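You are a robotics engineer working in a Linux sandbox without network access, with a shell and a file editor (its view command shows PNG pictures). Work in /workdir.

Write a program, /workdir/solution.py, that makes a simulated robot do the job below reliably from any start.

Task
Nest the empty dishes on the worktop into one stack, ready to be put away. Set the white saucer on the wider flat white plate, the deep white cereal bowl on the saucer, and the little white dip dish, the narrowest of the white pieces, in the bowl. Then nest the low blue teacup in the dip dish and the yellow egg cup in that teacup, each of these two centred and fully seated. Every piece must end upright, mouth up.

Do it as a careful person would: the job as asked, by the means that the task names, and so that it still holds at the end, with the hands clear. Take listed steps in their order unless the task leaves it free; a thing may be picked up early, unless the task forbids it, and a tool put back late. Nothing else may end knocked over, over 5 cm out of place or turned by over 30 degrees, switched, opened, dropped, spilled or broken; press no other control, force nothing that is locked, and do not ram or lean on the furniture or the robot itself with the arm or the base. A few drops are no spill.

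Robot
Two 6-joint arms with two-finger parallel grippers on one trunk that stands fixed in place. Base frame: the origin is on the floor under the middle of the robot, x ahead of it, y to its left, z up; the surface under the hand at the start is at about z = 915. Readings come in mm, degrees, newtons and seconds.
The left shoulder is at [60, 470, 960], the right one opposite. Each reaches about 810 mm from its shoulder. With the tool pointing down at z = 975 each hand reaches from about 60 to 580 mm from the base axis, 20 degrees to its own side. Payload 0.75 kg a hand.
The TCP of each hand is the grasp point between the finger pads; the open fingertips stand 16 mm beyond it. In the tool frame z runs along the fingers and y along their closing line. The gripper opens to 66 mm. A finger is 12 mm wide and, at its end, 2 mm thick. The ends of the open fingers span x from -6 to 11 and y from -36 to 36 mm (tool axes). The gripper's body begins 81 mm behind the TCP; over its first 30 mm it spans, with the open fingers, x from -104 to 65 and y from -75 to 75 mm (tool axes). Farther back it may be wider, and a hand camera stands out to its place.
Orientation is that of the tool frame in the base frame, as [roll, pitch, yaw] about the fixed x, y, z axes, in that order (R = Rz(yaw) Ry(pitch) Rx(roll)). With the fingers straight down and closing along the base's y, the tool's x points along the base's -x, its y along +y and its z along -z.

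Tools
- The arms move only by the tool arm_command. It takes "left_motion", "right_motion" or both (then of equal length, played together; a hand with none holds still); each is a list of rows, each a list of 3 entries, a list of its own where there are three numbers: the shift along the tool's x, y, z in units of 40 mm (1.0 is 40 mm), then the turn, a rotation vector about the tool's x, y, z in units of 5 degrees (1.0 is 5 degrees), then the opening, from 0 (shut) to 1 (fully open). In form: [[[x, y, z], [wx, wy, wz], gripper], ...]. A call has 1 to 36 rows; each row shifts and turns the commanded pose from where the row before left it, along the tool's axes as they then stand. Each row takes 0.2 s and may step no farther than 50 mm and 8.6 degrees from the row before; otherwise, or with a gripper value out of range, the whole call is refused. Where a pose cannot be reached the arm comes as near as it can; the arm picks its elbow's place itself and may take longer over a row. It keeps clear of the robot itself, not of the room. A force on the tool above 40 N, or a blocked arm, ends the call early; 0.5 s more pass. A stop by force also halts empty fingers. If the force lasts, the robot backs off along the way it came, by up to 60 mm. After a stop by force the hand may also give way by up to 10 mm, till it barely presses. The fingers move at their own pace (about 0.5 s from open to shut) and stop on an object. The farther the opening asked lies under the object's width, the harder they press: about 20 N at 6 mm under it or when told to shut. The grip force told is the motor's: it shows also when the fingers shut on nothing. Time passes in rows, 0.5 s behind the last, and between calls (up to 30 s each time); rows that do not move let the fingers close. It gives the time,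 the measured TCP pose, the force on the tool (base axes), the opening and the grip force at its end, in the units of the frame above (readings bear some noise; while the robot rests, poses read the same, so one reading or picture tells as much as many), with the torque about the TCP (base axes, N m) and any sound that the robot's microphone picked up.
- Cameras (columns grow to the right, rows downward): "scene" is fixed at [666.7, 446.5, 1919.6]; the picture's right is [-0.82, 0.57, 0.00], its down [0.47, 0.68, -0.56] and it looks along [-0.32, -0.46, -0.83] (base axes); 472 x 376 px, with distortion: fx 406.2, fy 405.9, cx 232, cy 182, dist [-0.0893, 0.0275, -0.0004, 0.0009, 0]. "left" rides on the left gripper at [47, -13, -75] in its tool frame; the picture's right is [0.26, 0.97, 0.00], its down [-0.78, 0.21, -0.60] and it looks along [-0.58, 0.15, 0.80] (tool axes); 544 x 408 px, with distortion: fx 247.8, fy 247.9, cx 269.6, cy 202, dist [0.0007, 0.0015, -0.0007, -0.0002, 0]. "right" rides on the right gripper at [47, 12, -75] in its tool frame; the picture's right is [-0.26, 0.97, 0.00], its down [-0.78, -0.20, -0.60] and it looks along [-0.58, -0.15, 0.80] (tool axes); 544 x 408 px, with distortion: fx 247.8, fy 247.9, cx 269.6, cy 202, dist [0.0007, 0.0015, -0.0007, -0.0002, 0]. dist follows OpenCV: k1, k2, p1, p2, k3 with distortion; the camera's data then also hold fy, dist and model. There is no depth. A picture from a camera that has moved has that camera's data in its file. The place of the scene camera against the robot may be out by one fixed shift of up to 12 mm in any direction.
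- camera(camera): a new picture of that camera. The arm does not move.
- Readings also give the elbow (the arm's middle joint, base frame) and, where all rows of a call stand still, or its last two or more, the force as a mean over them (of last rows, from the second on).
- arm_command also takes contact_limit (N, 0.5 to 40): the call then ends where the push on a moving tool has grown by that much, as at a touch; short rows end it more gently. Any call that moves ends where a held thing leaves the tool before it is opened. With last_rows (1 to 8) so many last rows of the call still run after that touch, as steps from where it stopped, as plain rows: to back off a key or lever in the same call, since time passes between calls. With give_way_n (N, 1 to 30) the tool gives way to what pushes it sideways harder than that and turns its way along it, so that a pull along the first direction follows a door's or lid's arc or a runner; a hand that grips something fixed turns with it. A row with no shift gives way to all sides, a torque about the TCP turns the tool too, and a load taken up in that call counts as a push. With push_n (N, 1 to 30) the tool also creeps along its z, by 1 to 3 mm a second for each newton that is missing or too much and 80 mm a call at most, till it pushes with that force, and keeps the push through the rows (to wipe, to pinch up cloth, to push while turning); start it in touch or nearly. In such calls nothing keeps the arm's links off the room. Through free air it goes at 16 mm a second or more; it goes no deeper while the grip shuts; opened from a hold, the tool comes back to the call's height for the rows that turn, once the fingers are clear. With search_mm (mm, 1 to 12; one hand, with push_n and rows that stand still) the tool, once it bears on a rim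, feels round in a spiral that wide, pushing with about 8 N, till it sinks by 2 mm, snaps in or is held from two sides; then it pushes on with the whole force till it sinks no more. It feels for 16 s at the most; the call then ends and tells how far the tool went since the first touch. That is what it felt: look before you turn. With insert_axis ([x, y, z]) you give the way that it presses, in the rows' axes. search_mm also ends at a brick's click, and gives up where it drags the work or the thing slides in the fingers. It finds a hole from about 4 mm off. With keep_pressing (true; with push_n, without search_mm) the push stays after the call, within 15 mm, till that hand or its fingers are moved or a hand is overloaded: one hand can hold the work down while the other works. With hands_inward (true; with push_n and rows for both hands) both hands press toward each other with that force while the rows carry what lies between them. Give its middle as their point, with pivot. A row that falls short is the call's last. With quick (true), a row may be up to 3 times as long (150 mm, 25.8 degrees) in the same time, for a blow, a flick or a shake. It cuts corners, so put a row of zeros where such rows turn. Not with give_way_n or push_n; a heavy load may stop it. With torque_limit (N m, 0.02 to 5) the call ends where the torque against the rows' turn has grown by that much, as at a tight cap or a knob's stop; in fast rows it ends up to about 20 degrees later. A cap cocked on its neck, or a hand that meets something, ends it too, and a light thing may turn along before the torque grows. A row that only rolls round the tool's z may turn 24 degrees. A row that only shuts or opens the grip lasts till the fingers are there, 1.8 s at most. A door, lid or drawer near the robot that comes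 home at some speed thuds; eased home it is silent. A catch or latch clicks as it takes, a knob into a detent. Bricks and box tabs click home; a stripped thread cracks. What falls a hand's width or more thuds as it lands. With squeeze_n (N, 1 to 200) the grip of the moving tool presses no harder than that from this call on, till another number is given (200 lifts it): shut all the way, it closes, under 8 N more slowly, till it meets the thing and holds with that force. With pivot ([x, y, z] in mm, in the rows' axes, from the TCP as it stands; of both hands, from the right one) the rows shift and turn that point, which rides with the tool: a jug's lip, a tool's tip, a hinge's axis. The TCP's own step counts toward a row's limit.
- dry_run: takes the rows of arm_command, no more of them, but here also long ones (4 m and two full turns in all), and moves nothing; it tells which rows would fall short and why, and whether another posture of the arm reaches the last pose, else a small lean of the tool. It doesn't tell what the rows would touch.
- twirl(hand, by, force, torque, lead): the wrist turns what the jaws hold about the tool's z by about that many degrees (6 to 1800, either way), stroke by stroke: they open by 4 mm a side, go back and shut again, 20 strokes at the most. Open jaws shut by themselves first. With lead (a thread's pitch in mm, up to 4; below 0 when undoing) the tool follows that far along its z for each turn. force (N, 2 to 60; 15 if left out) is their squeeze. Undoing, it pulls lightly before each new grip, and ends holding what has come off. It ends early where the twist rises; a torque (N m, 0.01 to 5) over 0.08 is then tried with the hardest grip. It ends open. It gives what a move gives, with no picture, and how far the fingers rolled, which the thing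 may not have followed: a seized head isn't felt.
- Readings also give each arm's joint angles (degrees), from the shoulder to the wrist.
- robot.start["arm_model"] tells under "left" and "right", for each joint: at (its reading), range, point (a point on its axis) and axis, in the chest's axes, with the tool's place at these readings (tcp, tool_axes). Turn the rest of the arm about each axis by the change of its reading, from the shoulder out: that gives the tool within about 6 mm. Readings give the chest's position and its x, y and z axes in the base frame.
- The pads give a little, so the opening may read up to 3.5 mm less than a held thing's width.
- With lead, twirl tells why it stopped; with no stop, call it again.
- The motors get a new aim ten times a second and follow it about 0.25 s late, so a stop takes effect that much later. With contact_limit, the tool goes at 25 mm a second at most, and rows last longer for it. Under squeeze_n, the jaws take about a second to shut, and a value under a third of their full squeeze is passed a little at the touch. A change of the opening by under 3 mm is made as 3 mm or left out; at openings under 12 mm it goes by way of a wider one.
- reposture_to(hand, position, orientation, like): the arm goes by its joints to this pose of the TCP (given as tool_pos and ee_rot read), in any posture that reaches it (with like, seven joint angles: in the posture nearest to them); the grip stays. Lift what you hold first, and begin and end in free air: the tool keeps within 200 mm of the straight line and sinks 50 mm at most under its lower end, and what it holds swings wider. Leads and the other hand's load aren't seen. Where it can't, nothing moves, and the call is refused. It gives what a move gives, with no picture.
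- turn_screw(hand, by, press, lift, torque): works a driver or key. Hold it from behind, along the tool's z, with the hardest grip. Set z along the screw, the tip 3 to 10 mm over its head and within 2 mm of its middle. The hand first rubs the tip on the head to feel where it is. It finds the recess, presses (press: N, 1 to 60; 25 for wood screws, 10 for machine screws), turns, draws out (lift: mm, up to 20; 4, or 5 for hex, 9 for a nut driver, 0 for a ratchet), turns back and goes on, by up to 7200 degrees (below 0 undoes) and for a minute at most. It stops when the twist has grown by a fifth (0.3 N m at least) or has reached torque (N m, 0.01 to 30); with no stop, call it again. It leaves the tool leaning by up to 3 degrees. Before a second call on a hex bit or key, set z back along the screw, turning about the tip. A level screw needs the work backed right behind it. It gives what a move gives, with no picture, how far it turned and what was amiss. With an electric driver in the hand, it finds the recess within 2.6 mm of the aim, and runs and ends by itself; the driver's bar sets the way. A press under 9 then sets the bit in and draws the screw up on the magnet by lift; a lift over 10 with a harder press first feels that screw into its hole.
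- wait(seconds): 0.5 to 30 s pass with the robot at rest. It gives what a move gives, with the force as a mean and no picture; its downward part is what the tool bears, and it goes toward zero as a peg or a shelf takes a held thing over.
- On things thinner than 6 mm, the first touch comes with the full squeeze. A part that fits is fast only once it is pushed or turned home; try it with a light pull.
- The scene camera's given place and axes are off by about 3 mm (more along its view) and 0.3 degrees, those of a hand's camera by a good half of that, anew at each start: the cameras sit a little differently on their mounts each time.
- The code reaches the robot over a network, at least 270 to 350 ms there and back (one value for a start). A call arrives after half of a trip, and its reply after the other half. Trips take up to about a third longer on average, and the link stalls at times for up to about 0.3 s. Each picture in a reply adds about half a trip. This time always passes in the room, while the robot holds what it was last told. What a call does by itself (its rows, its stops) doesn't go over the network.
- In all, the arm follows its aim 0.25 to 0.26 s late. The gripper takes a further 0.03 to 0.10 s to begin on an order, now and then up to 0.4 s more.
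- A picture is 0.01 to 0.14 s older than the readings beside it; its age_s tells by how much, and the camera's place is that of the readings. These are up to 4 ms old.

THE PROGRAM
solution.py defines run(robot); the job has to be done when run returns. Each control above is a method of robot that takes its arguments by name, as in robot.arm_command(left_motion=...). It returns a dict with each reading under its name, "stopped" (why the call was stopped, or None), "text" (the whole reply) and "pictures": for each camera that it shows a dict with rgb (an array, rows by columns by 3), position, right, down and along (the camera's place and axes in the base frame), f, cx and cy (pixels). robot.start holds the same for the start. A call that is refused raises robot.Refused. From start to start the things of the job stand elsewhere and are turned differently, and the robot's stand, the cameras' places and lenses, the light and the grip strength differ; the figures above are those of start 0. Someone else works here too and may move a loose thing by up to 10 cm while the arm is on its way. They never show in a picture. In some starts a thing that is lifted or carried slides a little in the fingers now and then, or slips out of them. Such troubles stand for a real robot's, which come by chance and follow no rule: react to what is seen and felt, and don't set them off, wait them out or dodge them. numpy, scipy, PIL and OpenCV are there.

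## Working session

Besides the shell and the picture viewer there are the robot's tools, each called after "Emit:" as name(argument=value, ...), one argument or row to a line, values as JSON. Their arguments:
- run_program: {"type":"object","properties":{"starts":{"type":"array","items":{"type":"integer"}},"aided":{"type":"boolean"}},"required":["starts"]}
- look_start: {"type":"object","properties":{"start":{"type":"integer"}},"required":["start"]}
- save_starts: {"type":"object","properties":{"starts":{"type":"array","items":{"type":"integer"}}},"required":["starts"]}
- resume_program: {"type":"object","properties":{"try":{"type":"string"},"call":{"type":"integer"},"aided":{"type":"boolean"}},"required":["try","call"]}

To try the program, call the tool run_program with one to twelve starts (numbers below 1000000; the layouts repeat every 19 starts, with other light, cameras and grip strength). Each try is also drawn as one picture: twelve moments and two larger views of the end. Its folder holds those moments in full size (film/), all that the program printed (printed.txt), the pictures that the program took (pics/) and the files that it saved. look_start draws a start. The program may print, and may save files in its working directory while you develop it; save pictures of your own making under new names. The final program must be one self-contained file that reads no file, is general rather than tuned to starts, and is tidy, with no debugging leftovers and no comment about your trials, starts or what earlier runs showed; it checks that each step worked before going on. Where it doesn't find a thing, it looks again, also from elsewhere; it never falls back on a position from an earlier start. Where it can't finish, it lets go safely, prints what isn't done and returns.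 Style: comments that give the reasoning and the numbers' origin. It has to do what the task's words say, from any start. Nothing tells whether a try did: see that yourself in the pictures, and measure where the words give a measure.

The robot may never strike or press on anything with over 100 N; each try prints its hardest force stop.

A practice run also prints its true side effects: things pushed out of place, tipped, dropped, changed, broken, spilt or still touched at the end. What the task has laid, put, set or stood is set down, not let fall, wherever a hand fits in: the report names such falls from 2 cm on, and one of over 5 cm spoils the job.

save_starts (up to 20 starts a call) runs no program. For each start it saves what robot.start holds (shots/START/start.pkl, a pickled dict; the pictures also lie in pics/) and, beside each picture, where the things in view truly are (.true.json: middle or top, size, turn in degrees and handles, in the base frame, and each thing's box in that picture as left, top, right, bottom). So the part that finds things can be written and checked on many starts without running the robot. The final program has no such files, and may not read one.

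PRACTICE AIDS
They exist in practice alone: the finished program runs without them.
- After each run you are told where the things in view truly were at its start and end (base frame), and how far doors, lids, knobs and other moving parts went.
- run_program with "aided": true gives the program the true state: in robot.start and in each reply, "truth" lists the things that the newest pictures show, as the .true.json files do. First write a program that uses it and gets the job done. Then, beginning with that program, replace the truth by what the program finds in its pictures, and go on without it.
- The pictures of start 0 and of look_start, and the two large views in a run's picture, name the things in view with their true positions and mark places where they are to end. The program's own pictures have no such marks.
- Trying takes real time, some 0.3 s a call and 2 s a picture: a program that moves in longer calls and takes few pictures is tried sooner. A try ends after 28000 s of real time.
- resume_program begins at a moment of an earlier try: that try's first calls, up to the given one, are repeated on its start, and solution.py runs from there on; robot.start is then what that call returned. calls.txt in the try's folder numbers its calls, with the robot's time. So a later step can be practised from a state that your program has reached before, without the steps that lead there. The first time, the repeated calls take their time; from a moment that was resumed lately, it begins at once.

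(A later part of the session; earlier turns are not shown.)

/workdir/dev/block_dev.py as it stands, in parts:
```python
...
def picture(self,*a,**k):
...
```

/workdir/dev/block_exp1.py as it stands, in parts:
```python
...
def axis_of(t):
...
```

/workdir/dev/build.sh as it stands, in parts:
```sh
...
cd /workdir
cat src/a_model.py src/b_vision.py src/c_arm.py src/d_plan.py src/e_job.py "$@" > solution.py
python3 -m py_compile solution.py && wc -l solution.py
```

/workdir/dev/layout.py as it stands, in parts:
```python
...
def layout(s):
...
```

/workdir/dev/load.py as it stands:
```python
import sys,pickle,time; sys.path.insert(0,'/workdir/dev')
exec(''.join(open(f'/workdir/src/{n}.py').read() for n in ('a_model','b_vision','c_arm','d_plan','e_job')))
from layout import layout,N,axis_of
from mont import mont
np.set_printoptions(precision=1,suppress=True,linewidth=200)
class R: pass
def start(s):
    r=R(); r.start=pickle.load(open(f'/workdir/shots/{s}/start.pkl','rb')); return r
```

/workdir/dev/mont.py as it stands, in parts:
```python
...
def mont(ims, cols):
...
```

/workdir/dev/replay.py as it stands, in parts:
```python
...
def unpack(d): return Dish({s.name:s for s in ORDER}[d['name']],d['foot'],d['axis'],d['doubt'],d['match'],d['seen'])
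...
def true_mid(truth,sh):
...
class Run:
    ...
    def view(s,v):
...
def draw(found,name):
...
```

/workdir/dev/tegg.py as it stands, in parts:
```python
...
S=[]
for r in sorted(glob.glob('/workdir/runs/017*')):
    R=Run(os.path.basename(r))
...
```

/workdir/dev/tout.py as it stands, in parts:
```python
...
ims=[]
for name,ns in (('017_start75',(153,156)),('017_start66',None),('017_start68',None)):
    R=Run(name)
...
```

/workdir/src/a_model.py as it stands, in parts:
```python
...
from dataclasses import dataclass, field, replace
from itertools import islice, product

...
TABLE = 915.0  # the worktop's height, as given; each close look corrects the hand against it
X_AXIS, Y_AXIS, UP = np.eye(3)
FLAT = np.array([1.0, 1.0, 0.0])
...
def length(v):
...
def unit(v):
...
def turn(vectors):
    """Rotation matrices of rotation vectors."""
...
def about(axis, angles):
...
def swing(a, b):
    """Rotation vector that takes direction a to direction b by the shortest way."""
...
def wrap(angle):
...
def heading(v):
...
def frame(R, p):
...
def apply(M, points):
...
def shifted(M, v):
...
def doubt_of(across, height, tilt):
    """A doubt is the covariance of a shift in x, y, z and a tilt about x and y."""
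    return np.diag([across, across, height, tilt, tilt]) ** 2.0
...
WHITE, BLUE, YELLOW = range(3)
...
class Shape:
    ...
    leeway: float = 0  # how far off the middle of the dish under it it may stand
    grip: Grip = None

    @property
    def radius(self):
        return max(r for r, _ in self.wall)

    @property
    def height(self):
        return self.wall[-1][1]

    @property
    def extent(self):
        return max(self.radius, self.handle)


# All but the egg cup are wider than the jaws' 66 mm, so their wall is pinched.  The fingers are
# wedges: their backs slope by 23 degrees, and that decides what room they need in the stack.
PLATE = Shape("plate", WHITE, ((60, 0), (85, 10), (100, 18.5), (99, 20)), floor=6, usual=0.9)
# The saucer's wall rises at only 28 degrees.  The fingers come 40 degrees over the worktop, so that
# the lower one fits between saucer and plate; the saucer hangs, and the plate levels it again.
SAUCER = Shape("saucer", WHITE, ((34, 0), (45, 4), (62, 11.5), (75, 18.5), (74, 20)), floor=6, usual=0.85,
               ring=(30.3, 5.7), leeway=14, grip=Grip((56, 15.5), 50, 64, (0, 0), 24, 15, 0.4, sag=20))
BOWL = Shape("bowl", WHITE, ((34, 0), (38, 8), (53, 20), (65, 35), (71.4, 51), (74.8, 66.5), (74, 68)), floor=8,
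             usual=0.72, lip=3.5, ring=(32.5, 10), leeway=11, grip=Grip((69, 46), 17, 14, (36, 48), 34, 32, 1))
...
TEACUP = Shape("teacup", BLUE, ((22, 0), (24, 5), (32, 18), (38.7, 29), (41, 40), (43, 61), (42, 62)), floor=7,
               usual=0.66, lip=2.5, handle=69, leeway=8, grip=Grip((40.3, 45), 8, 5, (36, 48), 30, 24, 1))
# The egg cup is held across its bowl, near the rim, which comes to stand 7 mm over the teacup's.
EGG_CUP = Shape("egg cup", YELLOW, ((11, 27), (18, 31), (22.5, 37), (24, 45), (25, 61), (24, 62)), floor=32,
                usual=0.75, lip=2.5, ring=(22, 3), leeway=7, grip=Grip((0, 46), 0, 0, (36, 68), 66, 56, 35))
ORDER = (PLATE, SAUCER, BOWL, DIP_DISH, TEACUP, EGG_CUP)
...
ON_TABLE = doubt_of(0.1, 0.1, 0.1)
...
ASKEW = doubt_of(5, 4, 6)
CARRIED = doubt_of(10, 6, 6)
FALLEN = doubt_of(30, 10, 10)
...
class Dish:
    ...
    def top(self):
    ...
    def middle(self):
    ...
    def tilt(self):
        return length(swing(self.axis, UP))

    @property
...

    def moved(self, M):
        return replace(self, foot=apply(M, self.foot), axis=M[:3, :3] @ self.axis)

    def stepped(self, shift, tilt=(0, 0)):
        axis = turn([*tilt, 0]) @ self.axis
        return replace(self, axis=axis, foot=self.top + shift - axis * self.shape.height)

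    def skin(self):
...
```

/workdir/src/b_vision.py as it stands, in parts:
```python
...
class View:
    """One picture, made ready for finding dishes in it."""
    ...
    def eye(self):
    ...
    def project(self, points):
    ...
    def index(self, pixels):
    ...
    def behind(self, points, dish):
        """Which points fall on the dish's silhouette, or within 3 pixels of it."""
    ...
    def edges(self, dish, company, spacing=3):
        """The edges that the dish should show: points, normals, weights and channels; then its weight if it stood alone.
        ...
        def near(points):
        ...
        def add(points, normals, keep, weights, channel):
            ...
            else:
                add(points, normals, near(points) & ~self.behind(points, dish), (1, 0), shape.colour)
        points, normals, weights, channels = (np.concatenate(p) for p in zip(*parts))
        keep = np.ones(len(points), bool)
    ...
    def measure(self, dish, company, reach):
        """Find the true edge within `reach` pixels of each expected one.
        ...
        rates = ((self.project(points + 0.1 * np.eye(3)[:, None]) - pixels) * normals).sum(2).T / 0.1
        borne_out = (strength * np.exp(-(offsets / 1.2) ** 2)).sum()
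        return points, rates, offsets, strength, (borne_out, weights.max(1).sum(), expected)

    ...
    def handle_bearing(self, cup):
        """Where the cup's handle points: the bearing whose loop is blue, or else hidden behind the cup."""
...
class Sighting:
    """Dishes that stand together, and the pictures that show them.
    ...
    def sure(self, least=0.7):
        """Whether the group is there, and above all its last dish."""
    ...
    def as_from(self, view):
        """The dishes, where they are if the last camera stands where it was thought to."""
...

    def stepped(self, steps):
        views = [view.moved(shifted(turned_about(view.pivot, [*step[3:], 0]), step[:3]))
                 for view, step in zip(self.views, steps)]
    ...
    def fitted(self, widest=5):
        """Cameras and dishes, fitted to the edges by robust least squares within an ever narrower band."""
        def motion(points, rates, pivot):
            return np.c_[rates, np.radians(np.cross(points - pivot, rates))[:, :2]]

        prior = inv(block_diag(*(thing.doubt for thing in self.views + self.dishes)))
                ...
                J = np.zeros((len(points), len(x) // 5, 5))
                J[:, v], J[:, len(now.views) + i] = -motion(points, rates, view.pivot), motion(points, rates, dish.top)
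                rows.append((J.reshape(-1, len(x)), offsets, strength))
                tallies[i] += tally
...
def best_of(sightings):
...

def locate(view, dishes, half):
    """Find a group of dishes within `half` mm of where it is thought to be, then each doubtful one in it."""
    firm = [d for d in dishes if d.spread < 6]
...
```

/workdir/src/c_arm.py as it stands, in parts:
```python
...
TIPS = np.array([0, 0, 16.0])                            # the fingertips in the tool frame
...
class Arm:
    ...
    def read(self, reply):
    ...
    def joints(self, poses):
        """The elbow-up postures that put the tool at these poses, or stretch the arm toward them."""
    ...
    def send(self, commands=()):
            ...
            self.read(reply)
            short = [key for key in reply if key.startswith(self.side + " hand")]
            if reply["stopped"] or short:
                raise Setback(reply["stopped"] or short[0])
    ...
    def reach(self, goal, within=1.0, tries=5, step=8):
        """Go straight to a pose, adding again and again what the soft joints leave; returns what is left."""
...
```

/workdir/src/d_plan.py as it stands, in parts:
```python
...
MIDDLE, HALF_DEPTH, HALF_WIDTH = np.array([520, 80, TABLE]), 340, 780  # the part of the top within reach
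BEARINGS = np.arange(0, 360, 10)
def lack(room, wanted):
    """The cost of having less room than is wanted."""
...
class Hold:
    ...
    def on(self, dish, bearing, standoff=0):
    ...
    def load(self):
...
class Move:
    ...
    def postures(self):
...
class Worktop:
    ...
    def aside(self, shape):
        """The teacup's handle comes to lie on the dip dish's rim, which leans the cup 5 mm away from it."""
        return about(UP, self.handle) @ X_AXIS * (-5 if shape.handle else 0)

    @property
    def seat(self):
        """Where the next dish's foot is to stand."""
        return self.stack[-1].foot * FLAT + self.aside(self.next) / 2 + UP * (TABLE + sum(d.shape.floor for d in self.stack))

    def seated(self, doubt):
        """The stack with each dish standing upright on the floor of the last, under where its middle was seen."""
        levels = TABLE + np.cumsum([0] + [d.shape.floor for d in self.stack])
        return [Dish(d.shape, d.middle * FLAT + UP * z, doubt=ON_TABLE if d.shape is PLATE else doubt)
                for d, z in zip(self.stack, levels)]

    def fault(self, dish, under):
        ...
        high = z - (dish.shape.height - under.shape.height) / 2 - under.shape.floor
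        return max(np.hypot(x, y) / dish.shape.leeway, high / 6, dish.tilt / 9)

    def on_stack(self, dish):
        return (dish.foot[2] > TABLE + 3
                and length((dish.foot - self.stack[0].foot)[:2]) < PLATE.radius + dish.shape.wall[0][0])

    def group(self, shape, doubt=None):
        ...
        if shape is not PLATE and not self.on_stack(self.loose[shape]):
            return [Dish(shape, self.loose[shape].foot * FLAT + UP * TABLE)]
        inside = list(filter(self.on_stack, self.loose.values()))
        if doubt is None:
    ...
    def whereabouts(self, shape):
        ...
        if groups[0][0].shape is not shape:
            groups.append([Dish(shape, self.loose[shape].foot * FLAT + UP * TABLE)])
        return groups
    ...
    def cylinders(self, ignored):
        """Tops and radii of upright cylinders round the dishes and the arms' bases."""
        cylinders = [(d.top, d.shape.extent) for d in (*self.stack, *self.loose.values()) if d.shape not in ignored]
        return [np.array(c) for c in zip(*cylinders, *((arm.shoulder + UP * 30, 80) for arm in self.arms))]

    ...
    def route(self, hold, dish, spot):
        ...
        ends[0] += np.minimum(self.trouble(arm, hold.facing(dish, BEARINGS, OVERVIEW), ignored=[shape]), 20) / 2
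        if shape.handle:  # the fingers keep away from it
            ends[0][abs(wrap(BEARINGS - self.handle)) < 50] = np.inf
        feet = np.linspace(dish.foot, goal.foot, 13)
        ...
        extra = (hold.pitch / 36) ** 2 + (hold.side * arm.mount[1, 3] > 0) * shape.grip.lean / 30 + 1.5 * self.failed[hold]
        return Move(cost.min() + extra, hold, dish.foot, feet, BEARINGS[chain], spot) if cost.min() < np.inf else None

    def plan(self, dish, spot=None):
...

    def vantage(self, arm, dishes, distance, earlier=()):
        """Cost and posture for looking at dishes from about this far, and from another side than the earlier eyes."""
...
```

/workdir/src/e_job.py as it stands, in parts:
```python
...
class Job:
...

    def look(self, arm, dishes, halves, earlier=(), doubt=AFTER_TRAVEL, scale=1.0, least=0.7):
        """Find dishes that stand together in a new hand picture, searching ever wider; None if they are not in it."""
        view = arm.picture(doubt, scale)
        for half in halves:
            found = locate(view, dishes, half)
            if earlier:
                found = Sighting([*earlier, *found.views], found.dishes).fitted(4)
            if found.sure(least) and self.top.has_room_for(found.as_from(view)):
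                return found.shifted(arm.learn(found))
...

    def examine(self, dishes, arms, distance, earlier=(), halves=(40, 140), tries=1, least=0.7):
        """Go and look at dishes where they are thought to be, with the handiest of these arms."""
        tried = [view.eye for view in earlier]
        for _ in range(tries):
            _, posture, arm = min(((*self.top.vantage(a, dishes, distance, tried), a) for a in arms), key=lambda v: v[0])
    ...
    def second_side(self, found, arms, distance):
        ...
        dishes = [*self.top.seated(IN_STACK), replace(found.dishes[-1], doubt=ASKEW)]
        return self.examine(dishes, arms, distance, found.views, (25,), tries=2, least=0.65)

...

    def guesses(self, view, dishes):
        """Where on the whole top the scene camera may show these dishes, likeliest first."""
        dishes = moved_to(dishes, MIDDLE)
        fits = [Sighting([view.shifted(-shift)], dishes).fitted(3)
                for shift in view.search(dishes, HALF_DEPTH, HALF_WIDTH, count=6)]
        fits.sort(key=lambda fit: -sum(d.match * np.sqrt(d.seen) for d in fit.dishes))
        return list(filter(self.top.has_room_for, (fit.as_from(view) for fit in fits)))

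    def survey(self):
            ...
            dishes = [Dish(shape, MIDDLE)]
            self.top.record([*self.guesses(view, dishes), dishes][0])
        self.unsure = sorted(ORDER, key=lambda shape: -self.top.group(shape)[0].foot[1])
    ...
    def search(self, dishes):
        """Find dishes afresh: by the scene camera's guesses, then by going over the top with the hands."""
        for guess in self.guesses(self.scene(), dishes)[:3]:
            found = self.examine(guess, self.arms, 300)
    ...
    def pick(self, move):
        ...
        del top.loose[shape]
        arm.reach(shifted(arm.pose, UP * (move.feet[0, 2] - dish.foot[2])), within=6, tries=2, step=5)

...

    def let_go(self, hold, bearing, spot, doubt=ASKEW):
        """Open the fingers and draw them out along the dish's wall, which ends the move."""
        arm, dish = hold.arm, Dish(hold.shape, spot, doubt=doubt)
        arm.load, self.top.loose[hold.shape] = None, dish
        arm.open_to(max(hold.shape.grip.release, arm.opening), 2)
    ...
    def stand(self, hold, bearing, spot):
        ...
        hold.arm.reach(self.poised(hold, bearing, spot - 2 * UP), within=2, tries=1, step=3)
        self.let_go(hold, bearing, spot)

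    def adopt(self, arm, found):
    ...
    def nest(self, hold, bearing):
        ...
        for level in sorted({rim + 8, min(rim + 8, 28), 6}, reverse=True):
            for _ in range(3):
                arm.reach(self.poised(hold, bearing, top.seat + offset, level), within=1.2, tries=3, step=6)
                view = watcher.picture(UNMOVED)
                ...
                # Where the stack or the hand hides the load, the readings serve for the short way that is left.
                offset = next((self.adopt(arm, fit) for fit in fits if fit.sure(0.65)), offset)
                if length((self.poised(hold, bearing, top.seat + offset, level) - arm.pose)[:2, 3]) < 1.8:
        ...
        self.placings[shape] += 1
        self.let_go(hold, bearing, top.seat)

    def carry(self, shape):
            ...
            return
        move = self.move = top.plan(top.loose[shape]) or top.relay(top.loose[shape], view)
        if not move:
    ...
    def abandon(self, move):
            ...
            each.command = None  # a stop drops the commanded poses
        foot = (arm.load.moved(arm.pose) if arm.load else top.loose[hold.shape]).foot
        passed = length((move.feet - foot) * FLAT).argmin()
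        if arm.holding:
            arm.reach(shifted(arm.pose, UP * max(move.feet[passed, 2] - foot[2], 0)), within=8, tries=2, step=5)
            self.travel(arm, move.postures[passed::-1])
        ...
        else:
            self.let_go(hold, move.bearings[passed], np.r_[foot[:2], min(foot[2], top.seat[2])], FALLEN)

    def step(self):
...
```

```bash
cd /workdir; cp -r src src_v3; python3 - <<'E'
import re
def sub(f,a,b,n=1):
    s=open(f).read(); assert s.count(a)==n,(f,a,s.count(a)); open(f,'w').write(s.replace(a,b))
A='src/a_model.py'
sub(A,"from itertools import islice, product","from functools import cached_property\nfrom itertools import islice, product")
sub(A,'''    """A doubt is the covariance of a shift in x, y, z and a tilt about x and y."""''','''    """A doubt is the covariance of a shift in x, y, z and a tilt about x and y, for a dish its own x and y."""''')
sub(A,'''    grip: Grip = None
''','''    tipped: float = 0  # its tilt when it lies on its side; the flat dishes and the bowl right themselves
    grip: Grip = None
''')
sub(A,'''usual=0.66, lip=2.5, handle=69, leeway=8, grip=''','''usual=0.66, lip=2.5, handle=69, leeway=13, tipped=58, grip=''')
sub(A,'''usual=0.75, lip=2.5, ring=(22, 3), leeway=7, grip=''','''usual=0.75, lip=2.5, ring=(21, 1.5), leeway=7, tipped=86, grip=''')
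sub(A,"CARRIED = doubt_of(10, 6, 6)","CARRIED = doubt_of(10, 9, 6)")
sub(A,'''    @property
    def pose(self):
        x = unit(np.cross(Y_AXIS, self.axis))
        return frame(np.c_[x, np.cross(self.axis, x), self.axis], self.foot)
''','''    @cached_property
    def pose(self):
        """Tilted from upright by the shortest way, so that bearings on the rim keep their meaning."""
        return frame(about(about(UP, heading(self.axis)) @ Y_AXIS, self.tilt), self.foot)
''')
sub(A,'''        return length(swing(self.axis, UP))
''','''        return np.degrees(np.arctan2(length(self.axis[:2]), self.axis[2]))
''')
sub(A,'''    def moved(self, M):
        return replace(self, foot=apply(M, self.foot), axis=M[:3, :3] @ self.axis)

    def stepped(self, shift, tilt=(0, 0)):
        axis = turn([*tilt, 0]) @ self.axis
        return replace(self, axis=axis, foot=self.top + shift - axis * self.shape.height)
''','''    @property
    def settled(self):
        """The dish at rest on the bare worktop, in the way that is nearest to this one."""
        return self.at_rest(heading(self.axis) if self.shape.tipped and self.tilt > 45 else None)

    def at_rest(self, bearing):
        """The dish on the bare worktop under its middle: on its side with the mouth at a bearing, or else upright."""
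        axis = UP if bearing is None else about(UP, bearing) @ about(Y_AXIS, self.shape.tipped) @ UP
        dish = Dish(self.shape, self.middle - axis * self.shape.height / 2, axis)
        veering = np.r_[0, 0, 0, 8 * dish.pose[2, :2]]  # one that lies may point some degrees to either side
        return replace(dish.stepped(UP * (TABLE - dish.lowest)), doubt=ON_TABLE + np.outer(veering, veering))

    def moved(self, M):
        return replace(self, foot=apply(M, self.foot), axis=M[:3, :3] @ self.axis)

    def stepped(self, shift, tilt=(0, 0)):
        axis = self.pose[:3, :3] @ turn([*tilt, 0]) @ UP if any(tilt) else self.axis
        return replace(self, axis=axis, foot=self.top + shift - axis * self.shape.height)
''')
B='src/b_vision.py'
sub(B,'''                add(points, normals, near(points) & ~self.behind(points, dish), (1, 0), shape.colour)
''','''                footward = normals @ (self.project(dish.foot) - self.project(dish.top)) > 0
                add(points, normals, footward & ~self.behind(points, dish), (1, 0), shape.colour)
''')
sub(B,'''        def motion(points, rates, pivot):
            return np.c_[rates, np.radians(np.cross(points - pivot, rates))[:, :2]]
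''','''        def motion(points, rates, pivot, axes):
            return np.c_[rates, np.radians(np.cross(points - pivot, rates)) @ axes[:3, :2]]
''')
sub(B,'''                J[:, v], J[:, len(now.views) + i] = -motion(points, rates, view.pivot), motion(points, rates, dish.top)
''','''                J[:, v] = -motion(points, rates, view.pivot, np.eye(3))
                J[:, len(now.views) + i] = motion(points, rates, dish.top, dish.pose)
''')
sub(B,'''    def stepped(self, steps):
''','''    def joined(self, earlier):
        """This sighting and an earlier one as one, starting with the last dish where their lines of sight cross."""
        *others, last = self.dishes
        points = np.array([last.top, earlier.dishes[-1].top])
        rays = unit(points - [self.views[-1].eye, earlier.views[-1].eye])
        across = np.eye(3) - 0.99 * rays[:, None] * rays[..., None]  # the rest settles lines that are all but parallel
        crossing = np.linalg.solve(across.sum(0), (across @ points[..., None]).sum(0)).ravel()
        return Sighting(earlier.views + self.views, [*others, last.stepped(crossing - last.top)]).fitted(4)

    def stepped(self, steps):
''')
E
cd dev; cat > tcol.py <<'E'
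from replay import *
import glob,os
from collections import defaultdict
S=defaultdict(list)
for r in sorted(glob.glob('/workdir/runs/017*')):
    R=Run(os.path.basename(r))
    for e in R.log:
        if e['tag']=='BOTH': continue
        D=[unpack(d) for d in e['found']]; v=None
        for i,d in enumerate(D):
            if d.shape.colour and d.match>.55 and d.seen>.15:
                v=v or R.view(e['views'][-1])
                pts,nor,w,ch,_=v.edges(d,D); ch=ch[~v.blind[v.index(v.project(pts))]]
                p,_,off,st,_=v.measure(d,D,2); f=st*np.exp(-(off/1.2)**2)
                if len(D)>1: ok=length((d.middle-D[0].middle-true_mid(e['truth'],d.shape)+true_mid(e['truth'],D[0].shape)))<14
                else: ok=length((d.middle+e['given'][0]['pose'][:3,3]-v.eye-true_mid(e['truth'],d.shape))[:2])<50
                S[d.shape.name,'stack' if len(D)>1 else 'table',e['tag'],'last' if i==len(D)-1 else 'under',bool(ok)].append(100*f[ch==d.shape.colour].sum()/f.sum())
for k in sorted(S): print(k,len(S[k]),np.percentile(S[k],[0,10,50,90,100]).round())
E
time python3 tcol.py
```

```text
('egg cup', 'stack', 'exam', 'last', True) 40 [ 58.  62.  80.  98. 100.]
('egg cup', 'stack', 'pick', 'last', True) 2 [82. 82. 82. 82. 82.]
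('egg cup', 'stack', 'watch', 'last', False) 1 [92. 92. 92. 92. 92.]
('egg cup', 'stack', 'watch', 'last', True) 21 [ 55.  76.  96. 100. 100.]
('egg cup', 'table', 'exam', 'last', False) 1 [0. 0. 0. 0. 0.]
('egg cup', 'table', 'exam', 'last', True) 20 [77. 78. 81. 86. 98.]
('egg cup', 'table', 'glance', 'last', True) 119 [79. 81. 86. 98. 98.]
('egg cup', 'table', 'pick', 'last', True) 36 [ 79.  83.  86. 100. 100.]
('teacup', 'stack', 'exam', 'last', False) 14 [0. 0. 0. 0. 0.]
('teacup', 'stack', 'exam', 'last', True) 44 [49. 63. 69. 84. 96.]
('teacup', 'stack', 'exam', 'under', True) 38 [18. 40. 64. 81. 85.]
('teacup', 'stack', 'glance', 'last', True) 19 [53. 53. 68. 79. 81.]
('teacup', 'stack', 'watch', 'last', True) 40 [13. 58. 75. 88. 91.]
('teacup', 'stack', 'watch', 'under', True) 11 [ 77.  79.  83.  89. 100.]
('teacup', 'table', 'exam', 'last', True) 15 [65. 67. 71. 77. 79.]
('teacup', 'table', 'glance', 'last', True) 92 [52. 66. 72. 78. 80.]
('teacup', 'table', 'pick', 'last', True) 30 [60. 66. 75. 83. 87.]
real	0m12.082s
user	0m11.990s
sys	0m0.205s
```

```bash
cd /workdir; cat > dev/ed.py <<'E'
def sub(f,a,b,n=1):
    f='/workdir/src/'+{'A':'a_model','B':'b_vision','C':'c_arm','D':'d_plan','E':'e_job'}[f]+'.py'
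    s=open(f).read(); assert s.count(a)==n,(f,a,s.count(a)); open(f,'w').write(s.replace(a,b))
E
cd dev; python3 - <<'E'
from ed import sub
sub('B','''        borne_out = (strength * np.exp(-(offsets / 1.2) ** 2)).sum()
''','''        hits = strength * np.exp(-(offsets / 1.2) ** 2)
        # A cup has to show its colour, for its pale lip alone could be any white rim.
        borne_out = min(hits.sum(), 3 * hits[channels == dish.shape.colour].sum())
''')
sub('B','''def locate(view, dishes, half):
''','''def postures_of(dishes):
    """All the ways in which a group may be found: a cup by itself upright or lying any way, others as they are."""
    if not dishes[0].shape.tipped:
        return [dishes]
    return [[dishes[0].at_rest(bearing)] for bearing in (None, *range(0, 360, 20))]


def locate(view, dishes, half):
'''.replace('postures_of','ways_to_lie'))
# arm: a shortfall means nothing while only the fingers move
sub('C','''            short = [key for key in reply if key.startswith(self.side + " hand")]
''','''            short = [key for key in reply if key.startswith(self.side + " hand") and len(commands)]
''')
# plan
sub('D','''        """The teacup's handle comes to lie on the dip dish's rim, which leans the cup 5 mm away from it."""
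        return about(UP, self.handle) @ X_AXIS * (-5 if shape.handle else 0)

    @property
    def seat(self):
        """Where the next dish's foot is to stand."""
        return self.stack[-1].foot * FLAT + self.aside(self.next) / 2 + UP * (TABLE + sum(d.shape.floor for d in self.stack))

    def seated(self, doubt):
        """The stack with each dish standing upright on the floor of the last, under where its middle was seen."""
        levels = TABLE + np.cumsum([0] + [d.shape.floor for d in self.stack])
        return [Dish(d.shape, d.middle * FLAT + UP * z, doubt=ON_TABLE if d.shape is PLATE else doubt)
                for d, z in zip(self.stack, levels)]
''','''        """The teacup's handle comes to lie on the dip dish's rim, which puts the cup 5 mm away from it."""
        return about(UP, self.handle) @ X_AXIS * (-5 if shape.handle else 0)

    def leaning(self, shape):
        """The axis of a seated dish; the handle also leans the teacup by 4 degrees, and with it the egg cup."""
        return UP if shape.colour == WHITE else unit(self.aside(TEACUP) + 70 * UP)

    @property
    def seat(self):
        """Where the next dish's foot is to stand."""
        seat = self.stack[-1].foot * FLAT + UP * (TABLE + sum(d.shape.floor for d in self.stack))
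        if self.next is TEACUP:  # its handle touches the bowl's wall unless it keeps 3 mm off the bowl's middle too
            away, bowl = unit(self.aside(TEACUP)), self.stack[ORDER.index(BOWL)]
            seat += away * (3 + np.clip((bowl.foot - seat) @ away, 0, 6))
        return seat

    def seated(self, doubt):
        """The stack with each dish standing on the floor of the last, under where its middle was seen."""
        dishes, level = [], TABLE
        for dish in self.stack:
            axis, half = self.leaning(dish.shape), dish.shape.height / 2
            foot = dish.middle * FLAT + UP * (level + half) - axis * half
            dishes.append(Dish(dish.shape, foot, axis, ON_TABLE if dish.shape is PLATE else doubt))
            level += dish.shape.floor
        return dishes
''')
sub('D','''        return max(np.hypot(x, y) / dish.shape.leeway, high / 6, dish.tilt / 9)

    def on_stack(self, dish):
        return (dish.foot[2] > TABLE + 3
''','''        return max(np.hypot(x, y) / dish.shape.leeway, high / 6, length(swing(dish.axis, self.leaning(dish.shape))) / 8)

    def on_stack(self, dish):
        return (dish.foot[2] > dish.settled.foot[2] + 3
''')
sub('D','''            return [Dish(shape, self.loose[shape].foot * FLAT + UP * TABLE)]
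        inside''','''            return [self.loose[shape].settled]
        inside''')
sub('D','''            groups.append([Dish(shape, self.loose[shape].foot * FLAT + UP * TABLE)])''','''            groups.append([self.loose[shape].settled])''')
sub('D','''        cylinders = [(d.top, d.shape.extent) for d in (*self.stack, *self.loose.values()) if d.shape not in ignored]
''','''        cylinders = [(d.top + UP * d.shape.radius * length(d.axis[:2]), d.shape.extent)
                     for d in (*self.stack, *self.loose.values()) if d.shape not in ignored]
''')
sub('D','''        if shape.handle:  # the fingers keep away from it
''','''        # A cup that lies is stood up on the way, and has to be held where the lower finger clears the worktop.
        poses = hold.on(dish, BEARINGS)
        room = poses[:, 2] @ [*TIPS, 1] - abs(poses[:, 2, 1]) * opening / 2 - TABLE
        ends[0] += np.where(room > 4, 3 * lack(room, 15) * bool(shape.tipped), np.inf)
        if shape.handle:  # the fingers keep away from it
''')
sub('D','''        return Move(cost.min() + extra, hold, dish.foot, feet, BEARINGS[chain], spot) if cost.min() < np.inf else None
''','''        origin = np.r_[dish.middle[:2], dish.lowest]
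        return Move(cost.min() + extra, hold, origin, feet, BEARINGS[chain], spot) if cost.min() < np.inf else None
''')
sub('D','''    def vantage(self''','''    def best_move(self, dish, view):
        """The move to the stack, or else to a spot on the way there, or None.

        A far dish is known only to within 3 cm as yet, so it is tried even if it seems that much out of reach.
        """
        inward = unit(min((arm.shoulder - dish.foot for arm in self.arms), key=length) * FLAT)
        for nearer in (dish.stepped(inward * by) for by in (0, 15, 30)):
            move = self.plan(nearer) or self.relay(nearer, view)
            if move:
                return move
        return None

    def vantage(self''')
# job
sub('E','''    def look(self, arm, dishes, halves, earlier=(), doubt=AFTER_TRAVEL, scale=1.0, least=0.7):
        """Find dishes that stand together in a new hand picture, searching ever wider; None if they are not in it."""
        view = arm.picture(doubt, scale)
        for half in halves:
            found = locate(view, dishes, half)
            if earlier:
                found = Sighting([*earlier, *found.views], found.dishes).fitted(4)
''','''    def look(self, arm, dishes, halves, earlier=None, doubt=AFTER_TRAVEL, scale=1.0, least=0.7):
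        """Find dishes that stand together in a new hand picture, searching ever wider; None if they are not in it."""
        view = arm.picture(doubt, scale)
        for half in halves:
            # A cup that is far from where it was may well have tipped over.
            found = best_of(locate(view, way, half) for way in (ways_to_lie(dishes) if half > 100 else [dishes]))
            if earlier:
                found = found.joined(earlier)
''')
sub('E','''    def examine(self, dishes, arms, distance, earlier=(), halves=(40, 140), tries=1, least=0.7):
        """Go and look at dishes where they are thought to be, with the handiest of these arms."""
        tried = [view.eye for view in earlier]
''','''    def examine(self, dishes, arms, distance, earlier=None, halves=(40, 140), tries=1, least=0.7):
        """Go and look at dishes where they are thought to be, with the handiest of these arms."""
        tried = [earlier.views[-1].eye] if earlier else []
''')
sub('E','''distance, found.views, (25,), tries=2''','''distance, found, (25,), tries=2''')
sub('E','''    def guesses(self, view, dishes):
        """Where on the whole top the scene camera may show these dishes, likeliest first."""
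        dishes = moved_to(dishes, MIDDLE)
        fits = [Sighting([view.shifted(-shift)], dishes).fitted(3)
                for shift in view.search(dishes, HALF_DEPTH, HALF_WIDTH, count=6)]
        fits.sort(key=lambda fit: -sum(d.match * np.sqrt(d.seen) for d in fit.dishes))
        return list(filter(self.top.has_room_for, (fit.as_from(view) for fit in fits)))
''','''    def guesses(self, view, ways):
        """The places on the whole top where the scene camera may show a group in one of these ways, likeliest first."""
        fits = [Sighting([view.shifted(-shift)], dishes).fitted(3) for dishes in (moved_to(way, MIDDLE) for way in ways)
                for shift in view.search(dishes, HALF_DEPTH, HALF_WIDTH, count=6)]
        fits.sort(key=lambda fit: -sum(d.match * np.sqrt(d.seen) for d in fit.dishes))
        guesses = []
        for guess in (fit.as_from(view) for fit in fits):
            if self.top.has_room_for(guess) and all(length(guess[0].foot - better[0].foot) > 100 for better in guesses):
                guesses.append(guess)
        return guesses
''')
sub('E','''self.guesses(view, dishes), dishes][0])''','''self.guesses(view, [dishes]), dishes][0])''')
sub('E','''self.guesses(self.scene(), dishes)[:3]''','''self.guesses(self.scene(), ways_to_lie(dishes))[:4]''')
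sub('E','''UP * (move.feet[0, 2] - dish.foot[2])''','''UP * (move.feet[0, 2] - dish.lowest)''')
sub('E','''    def let_go(self, hold, bearing, spot, doubt=ASKEW):
        """Open the fingers and draw them out along the dish's wall, which ends the move."""
        arm, dish = hold.arm, Dish(hold.shape, spot, doubt=doubt)
''','''    def let_go(self, hold, bearing, dish):
        """Open the fingers and draw them out along the dish's wall, which ends the move."""
        arm = hold.arm
''')
sub('E','''        self.let_go(hold, bearing, spot)
''','''        self.let_go(hold, bearing, Dish(hold.shape, spot, doubt=ASKEW))
''')
sub('E','''        self.let_go(hold, bearing, top.seat)
''','''        self.let_go(hold, bearing, Dish(shape, top.seat, doubt=ASKEW))
''')
sub('E','''            for _ in range(3):
                arm.reach(self.poised''','''            for _ in range(3 if level > 6 else 1):  # low down, the load would only chase what it pushes aside
                arm.reach(self.poised''')
sub('E','''for fit in fits if fit.sure(0.65)), offset)''','''for fit in fits if fit.sure(0.65) and fit.dishes[-1].plain), offset)''')
sub('E','''top.plan(top.loose[shape]) or top.relay(top.loose[shape], view)''','''top.best_move(top.loose[shape], view)''')
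sub('E','''        foot = (arm.load.moved(arm.pose) if arm.load else top.loose[hold.shape]).foot
        passed = length((move.feet - foot) * FLAT).argmin()
        if arm.holding:
''','''        if not arm.load:
            return self.let_go(hold, move.bearings[0], replace(top.loose[hold.shape], doubt=FALLEN))
        foot = arm.load.moved(arm.pose).foot
        passed = length((move.feet - foot) * FLAT).argmin()
        if arm.holding:
''')
sub('E','''            self.let_go(hold, move.bearings[passed], np.r_[foot[:2], min(foot[2], top.seat[2])], FALLEN)
''','''            below = np.r_[foot[:2], min(foot[2], top.seat[2])]
            self.let_go(hold, move.bearings[passed], Dish(hold.shape, below, doubt=FALLEN))
''')
E
cat > tlie.py <<'E'
from replay import *
import sys
ims=[]
for name,ns,sh in (('017_start66',(178,183),TEACUP),('017_start63',(238,232,234,240),EGG_CUP)):
    R=Run(name)
    for n in ns:
        e=[x for x in R.log if x['n']==n and x['tag']=='exam'][-1]; view=R.view(e['given'][0]); G=[replace(unpack(e['given'][1][0]),shape=sh)]
        t0=time.time(); F=[locate(view,w,e['half']) for w in ways_to_lie(G)]; f=best_of(F); d=f.as_from(view)[0]
        print(name,n,e['half'],'%.0fs'%(time.time()-t0),np.round([x.rating*10 for x in F]).astype(int),'best %.2f'%f.rating,d.middle,'%.0f %.0f'%(d.tilt,heading(d.axis)),e['truth'][sh.name]['centre'],e['truth'][sh.name]['yaw'],view.handle_bearing(d) if sh.handle else '',f.views[0].handle_bearing(f.dishes[0]) if sh.handle else '',flush=True)
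        draw(f,'t.png'); ims.append(cv2.imread('t.png'))
cv2.imwrite('v.png',mont(ims,3))
E
python3 tlie.py
```

```text
017_start66 178 140 3s [3 3 2 2 2 8 8 3 2 2 3 2 3 3 3 2 3 2 3] best 0.78 [353.1 -26.5 950.1] 58 86 [351.0, -32.0, 944.0] 155.0 140 140
017_start66 183 140 3s [ 3  3  3  4  6 10 10  5  4  3  3  2  2  2  1  2  2  2  2] best 1.05 [381.8 -51.1 950.1] 58 86 [351.0, -32.0, 944.0] 155.0 140 135
017_start63 238 260 5s [3 5 4 4 4 4 4 4 4 4 5 4 4 3 4 7 9 6 4] best 0.94 [ 370.6 -665.6  938. ] 86 -61 [364.0, -660.0, 938.0] -145.0  
017_start63 232 140 2s [3 6 5 5 5 5 5 4 4 3 3 3 3 4 5 5 4 4 5] best 0.60 [ 763.7 -627.8  938. ] 86 -0 [364.0, -660.0, 938.0] -145.0  
017_start63 234 140 2s [5 4 3 4 4 4 4 3 4 3 3 3 3 3 4 5 4 4 4] best 0.55 [ 855.7 -594.4  938. ] 86 -83 [364.0, -660.0, 938.0] -145.0  
017_start63 240 260 5s [4 4 3 4 4 1 1 1 2 2 2 2 2 3 4 3 2 2 3] best 0.39 [ 342.7 -647.2  938. ] 86 0 [364.0, -660.0, 938.0] -145.0  
```

View /workdir/dev/v.png

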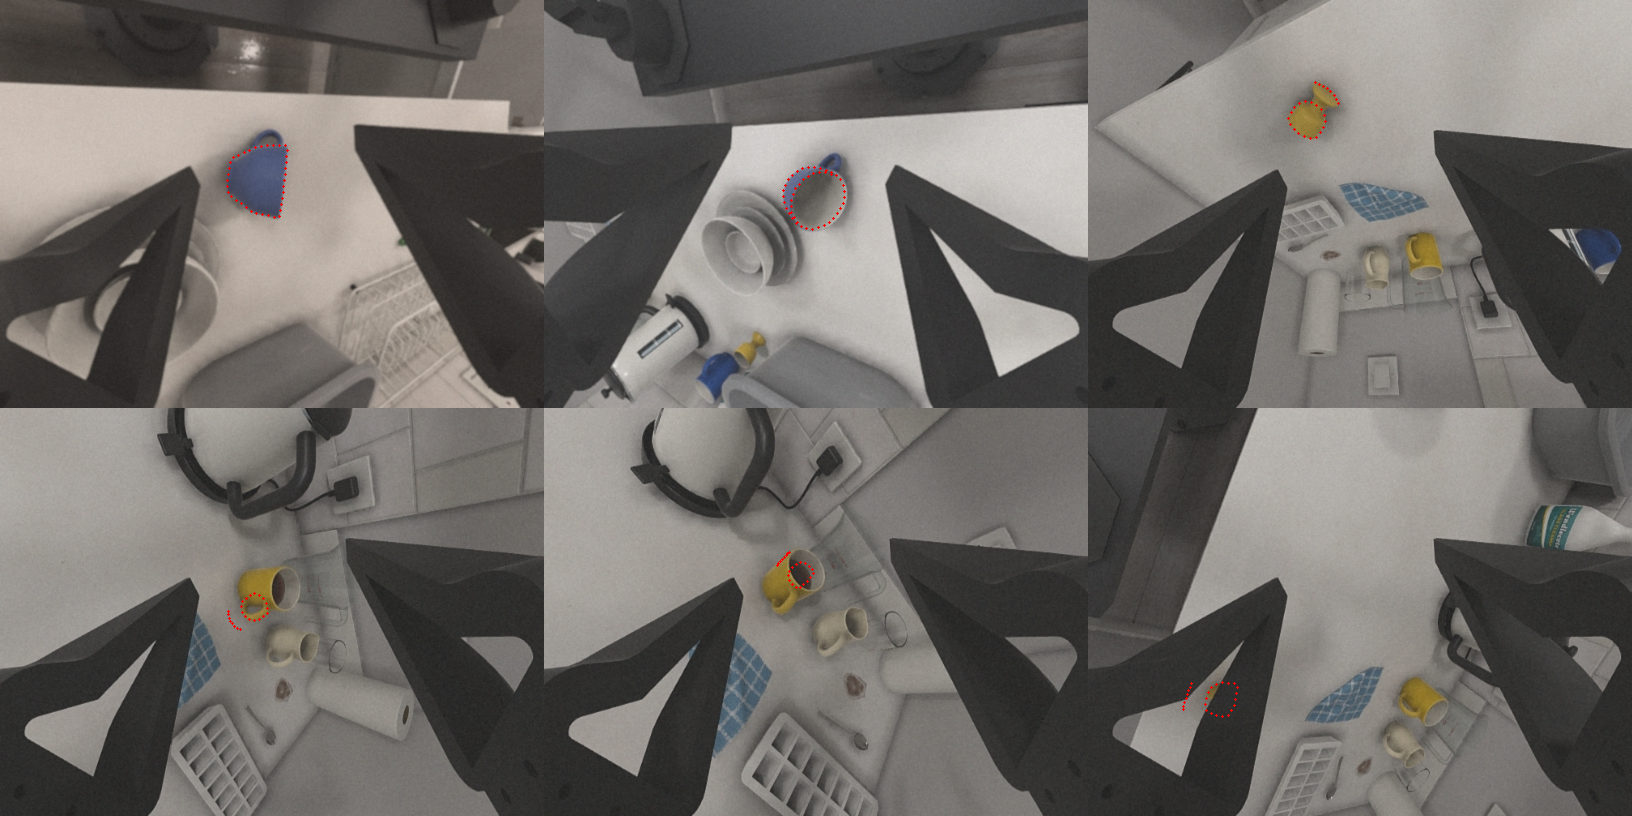

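```bash
cd /workdir/dev; cat > tlieplan.py <<'E'
from load import *
rng=np.random.default_rng(int(sys.argv[1]))
for s in rng.permutation(19)[:10]:
  for sh in (TEACUP,EGG_CUP):
    r=start(s); job=Job(r); top=job.top; th=layout(s); t0=time.time()
    for q,n in zip(ORDER,N):
        top.places.append(Dish(q,np.r_[axis_of(th[n])[:2],TABLE])); top.record(top.places[-1:])
    top.handle=th['teacup']['yaw']; view=View(r.start['pictures']['scene'])
    while top.next is not sh: top.loose.pop(top.next); top.stack.append(Dish(top.next,top.seat))
    a=top.loose[sh].foot; b=top.stack[0].foot
    while True:
        p=a+(b-a)*rng.uniform(0,1)+rng.normal(size=3)*FLAT*(25 if sh is TEACUP else 70)
        if length(p-b)>100+sh.radius and p[0]>300 and p[0]<a[0]+20: break
    az=rng.uniform(0,360); d=Dish(sh,p).at_rest(az); top.loose[sh]=d; top.places.append(d); top.handle=az+rng.choice([-55,55])
    m=top.best_move(d,view); line=f'{s:2d} {sh.name[:3]} {p[:2]} d{length(p-b):.0f} az{az:.0f}'
    if m:
        arm=m.hold.arm; q0=arm.joints(m.hold.on(d,m.bearings[0])); P=m.hold.on(d,m.bearings[0])
        line+=f' {arm.side} p{m.hold.pitch} c{m.cost:.1f} {m.spot} b{wrap(m.bearings[0]-az):.0f} fingers{np.degrees(np.arccos(-P[2,2])):.0f} dq{np.round(m.postures[0]-q0)}'
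    print(line,f'{time.time()-t0:.0f}s',flush=True)
E
(python3 tlieplan.py 1 > /tmp/l1.txt & python3 tlieplan.py 2 > /tmp/l2.txt; wait); cat /tmp/l1.txt /tmp/l2.txt | sed 's/  */ /g; s/\. / /g'
```

```text
Still running in the background as job /tmp/bash_jobs.1000/3579f30929f5 (pid 5694).
```

```bash
cat /tmp/l1.txt /tmp/l2.txt | sed 's/  */ /g; s/\. / /g'
```

```text
 1 tea [458.7 249.3] d251 az73 left p-36 c1.6 None b177 fingers61 dq[-35 1 -21 107 5 -82.] 0s
 1 egg [574.6 -71 ] d276 az353 159s
10 tea [480 139.5] d261 az101 left p-36 c207.3 None b-41 fingers89 dq[ -14 -13 -34 132 -22 -118.] 0s
10 egg [ 605.2 -202.6] d271 az54 130s
18 tea [470 547.6] d209 az143 left p-12 c0.7 None b67 fingers51 dq[-31 15 -52 87 49 -80.] 0s
18 egg [614.4 352.4] d242 az228 left p-12 c90.1 None b52 fingers95 dq[ 24 -8 -42 -100 -5 77.] 0s
16 tea [510.3 198 ] d215 az26 left p-36 c163.8 None b-156 fingers45 dq[-24 -31 32 54 -39 -15.] 0s
16 egg [618.4 -48.2] d252 az135 220s
 7 tea [508.4 176 ] d293 az113 left p0 c1.6 [395 105 915.] b77 fingers60 dq[-17 24 -68 104 59 -95.] 28s
 7 egg [ 568 -162.5] d164 az273 right p-24 c135.8 None b-133 fingers103 dq[ 20 -17 -40 -109 -14 77.] 0s
 6 tea [479.5 213.6] d233 az228 left p-36 c1.6 None b-148 fingers76 dq[ 29 -10 -13 -90 -28 68.] 0s
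 6 egg [602 -32.6] d197 az115 189s
17 tea [526.5 277 ] d175 az232 left p0 c6.1 None b-102 fingers57 dq[ 30 -0 -34 -65 17 50.] 0s
17 egg [596.3 140.7] d136 az179 left p36 c496.4 None b101 fingers121 dq[ 8 -22 -32 -108 -36 109.] 0s
 7 tea [501.9 126.6] d244 az14 left p-48 c31.8 [395 105 915.] b-164 fingers53 dq[-19 -31 41 33 -55 12.] 22s
 7 egg [652.6 17.5] d265 az147 209s
10 tea [449.2 117.3] d227 az300 right p-36 c61.6 None b-130 fingers84 dq[ 16 -1 -24 -97 -10 65.] 0s
10 egg [ 515.7 -450.5] d393 az181 right p-36 c174.9 None b-141 fingers108 dq[ -7 -20 -45 96 -36 211.] 0s
 2 tea [431.1 142 ] d166 az5 left p-36 c157.3 None b-155 fingers44 dq[-21 -38 37 42 -46 -5.] 0s
 2 egg [ 585.7 -168.4] d230 az353 129s
11 tea [462 176.8] d239 az188 left p-36 c21.4 None b132 fingers83 dq[ 14 -0 -30 -42 -4 58.] 0s
11 egg [ 582.3 -205.5] d219 az109 right p-68 c432.1 [ 445 -270 915.] b141 fingers124 dq[ -2 -31 4 58 -43 24.] 5s
 0 tea [454.3 36.7] d225 az75 left p-36 c5.1 None b145 fingers78 dq[ -20 7 -49 135 19 -107.] 0s
 0 egg [434.7 -56.4] d147 az164 right p-12 c119.6 None b126 fingers96 dq[-25 -14 -40 95 -6 -72.] 0s
16 tea [566.1 181 ] d242 az74 left p36 c58.4 None b176 fingers61 dq[-25 6 -30 94 18 302.] 0s
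```

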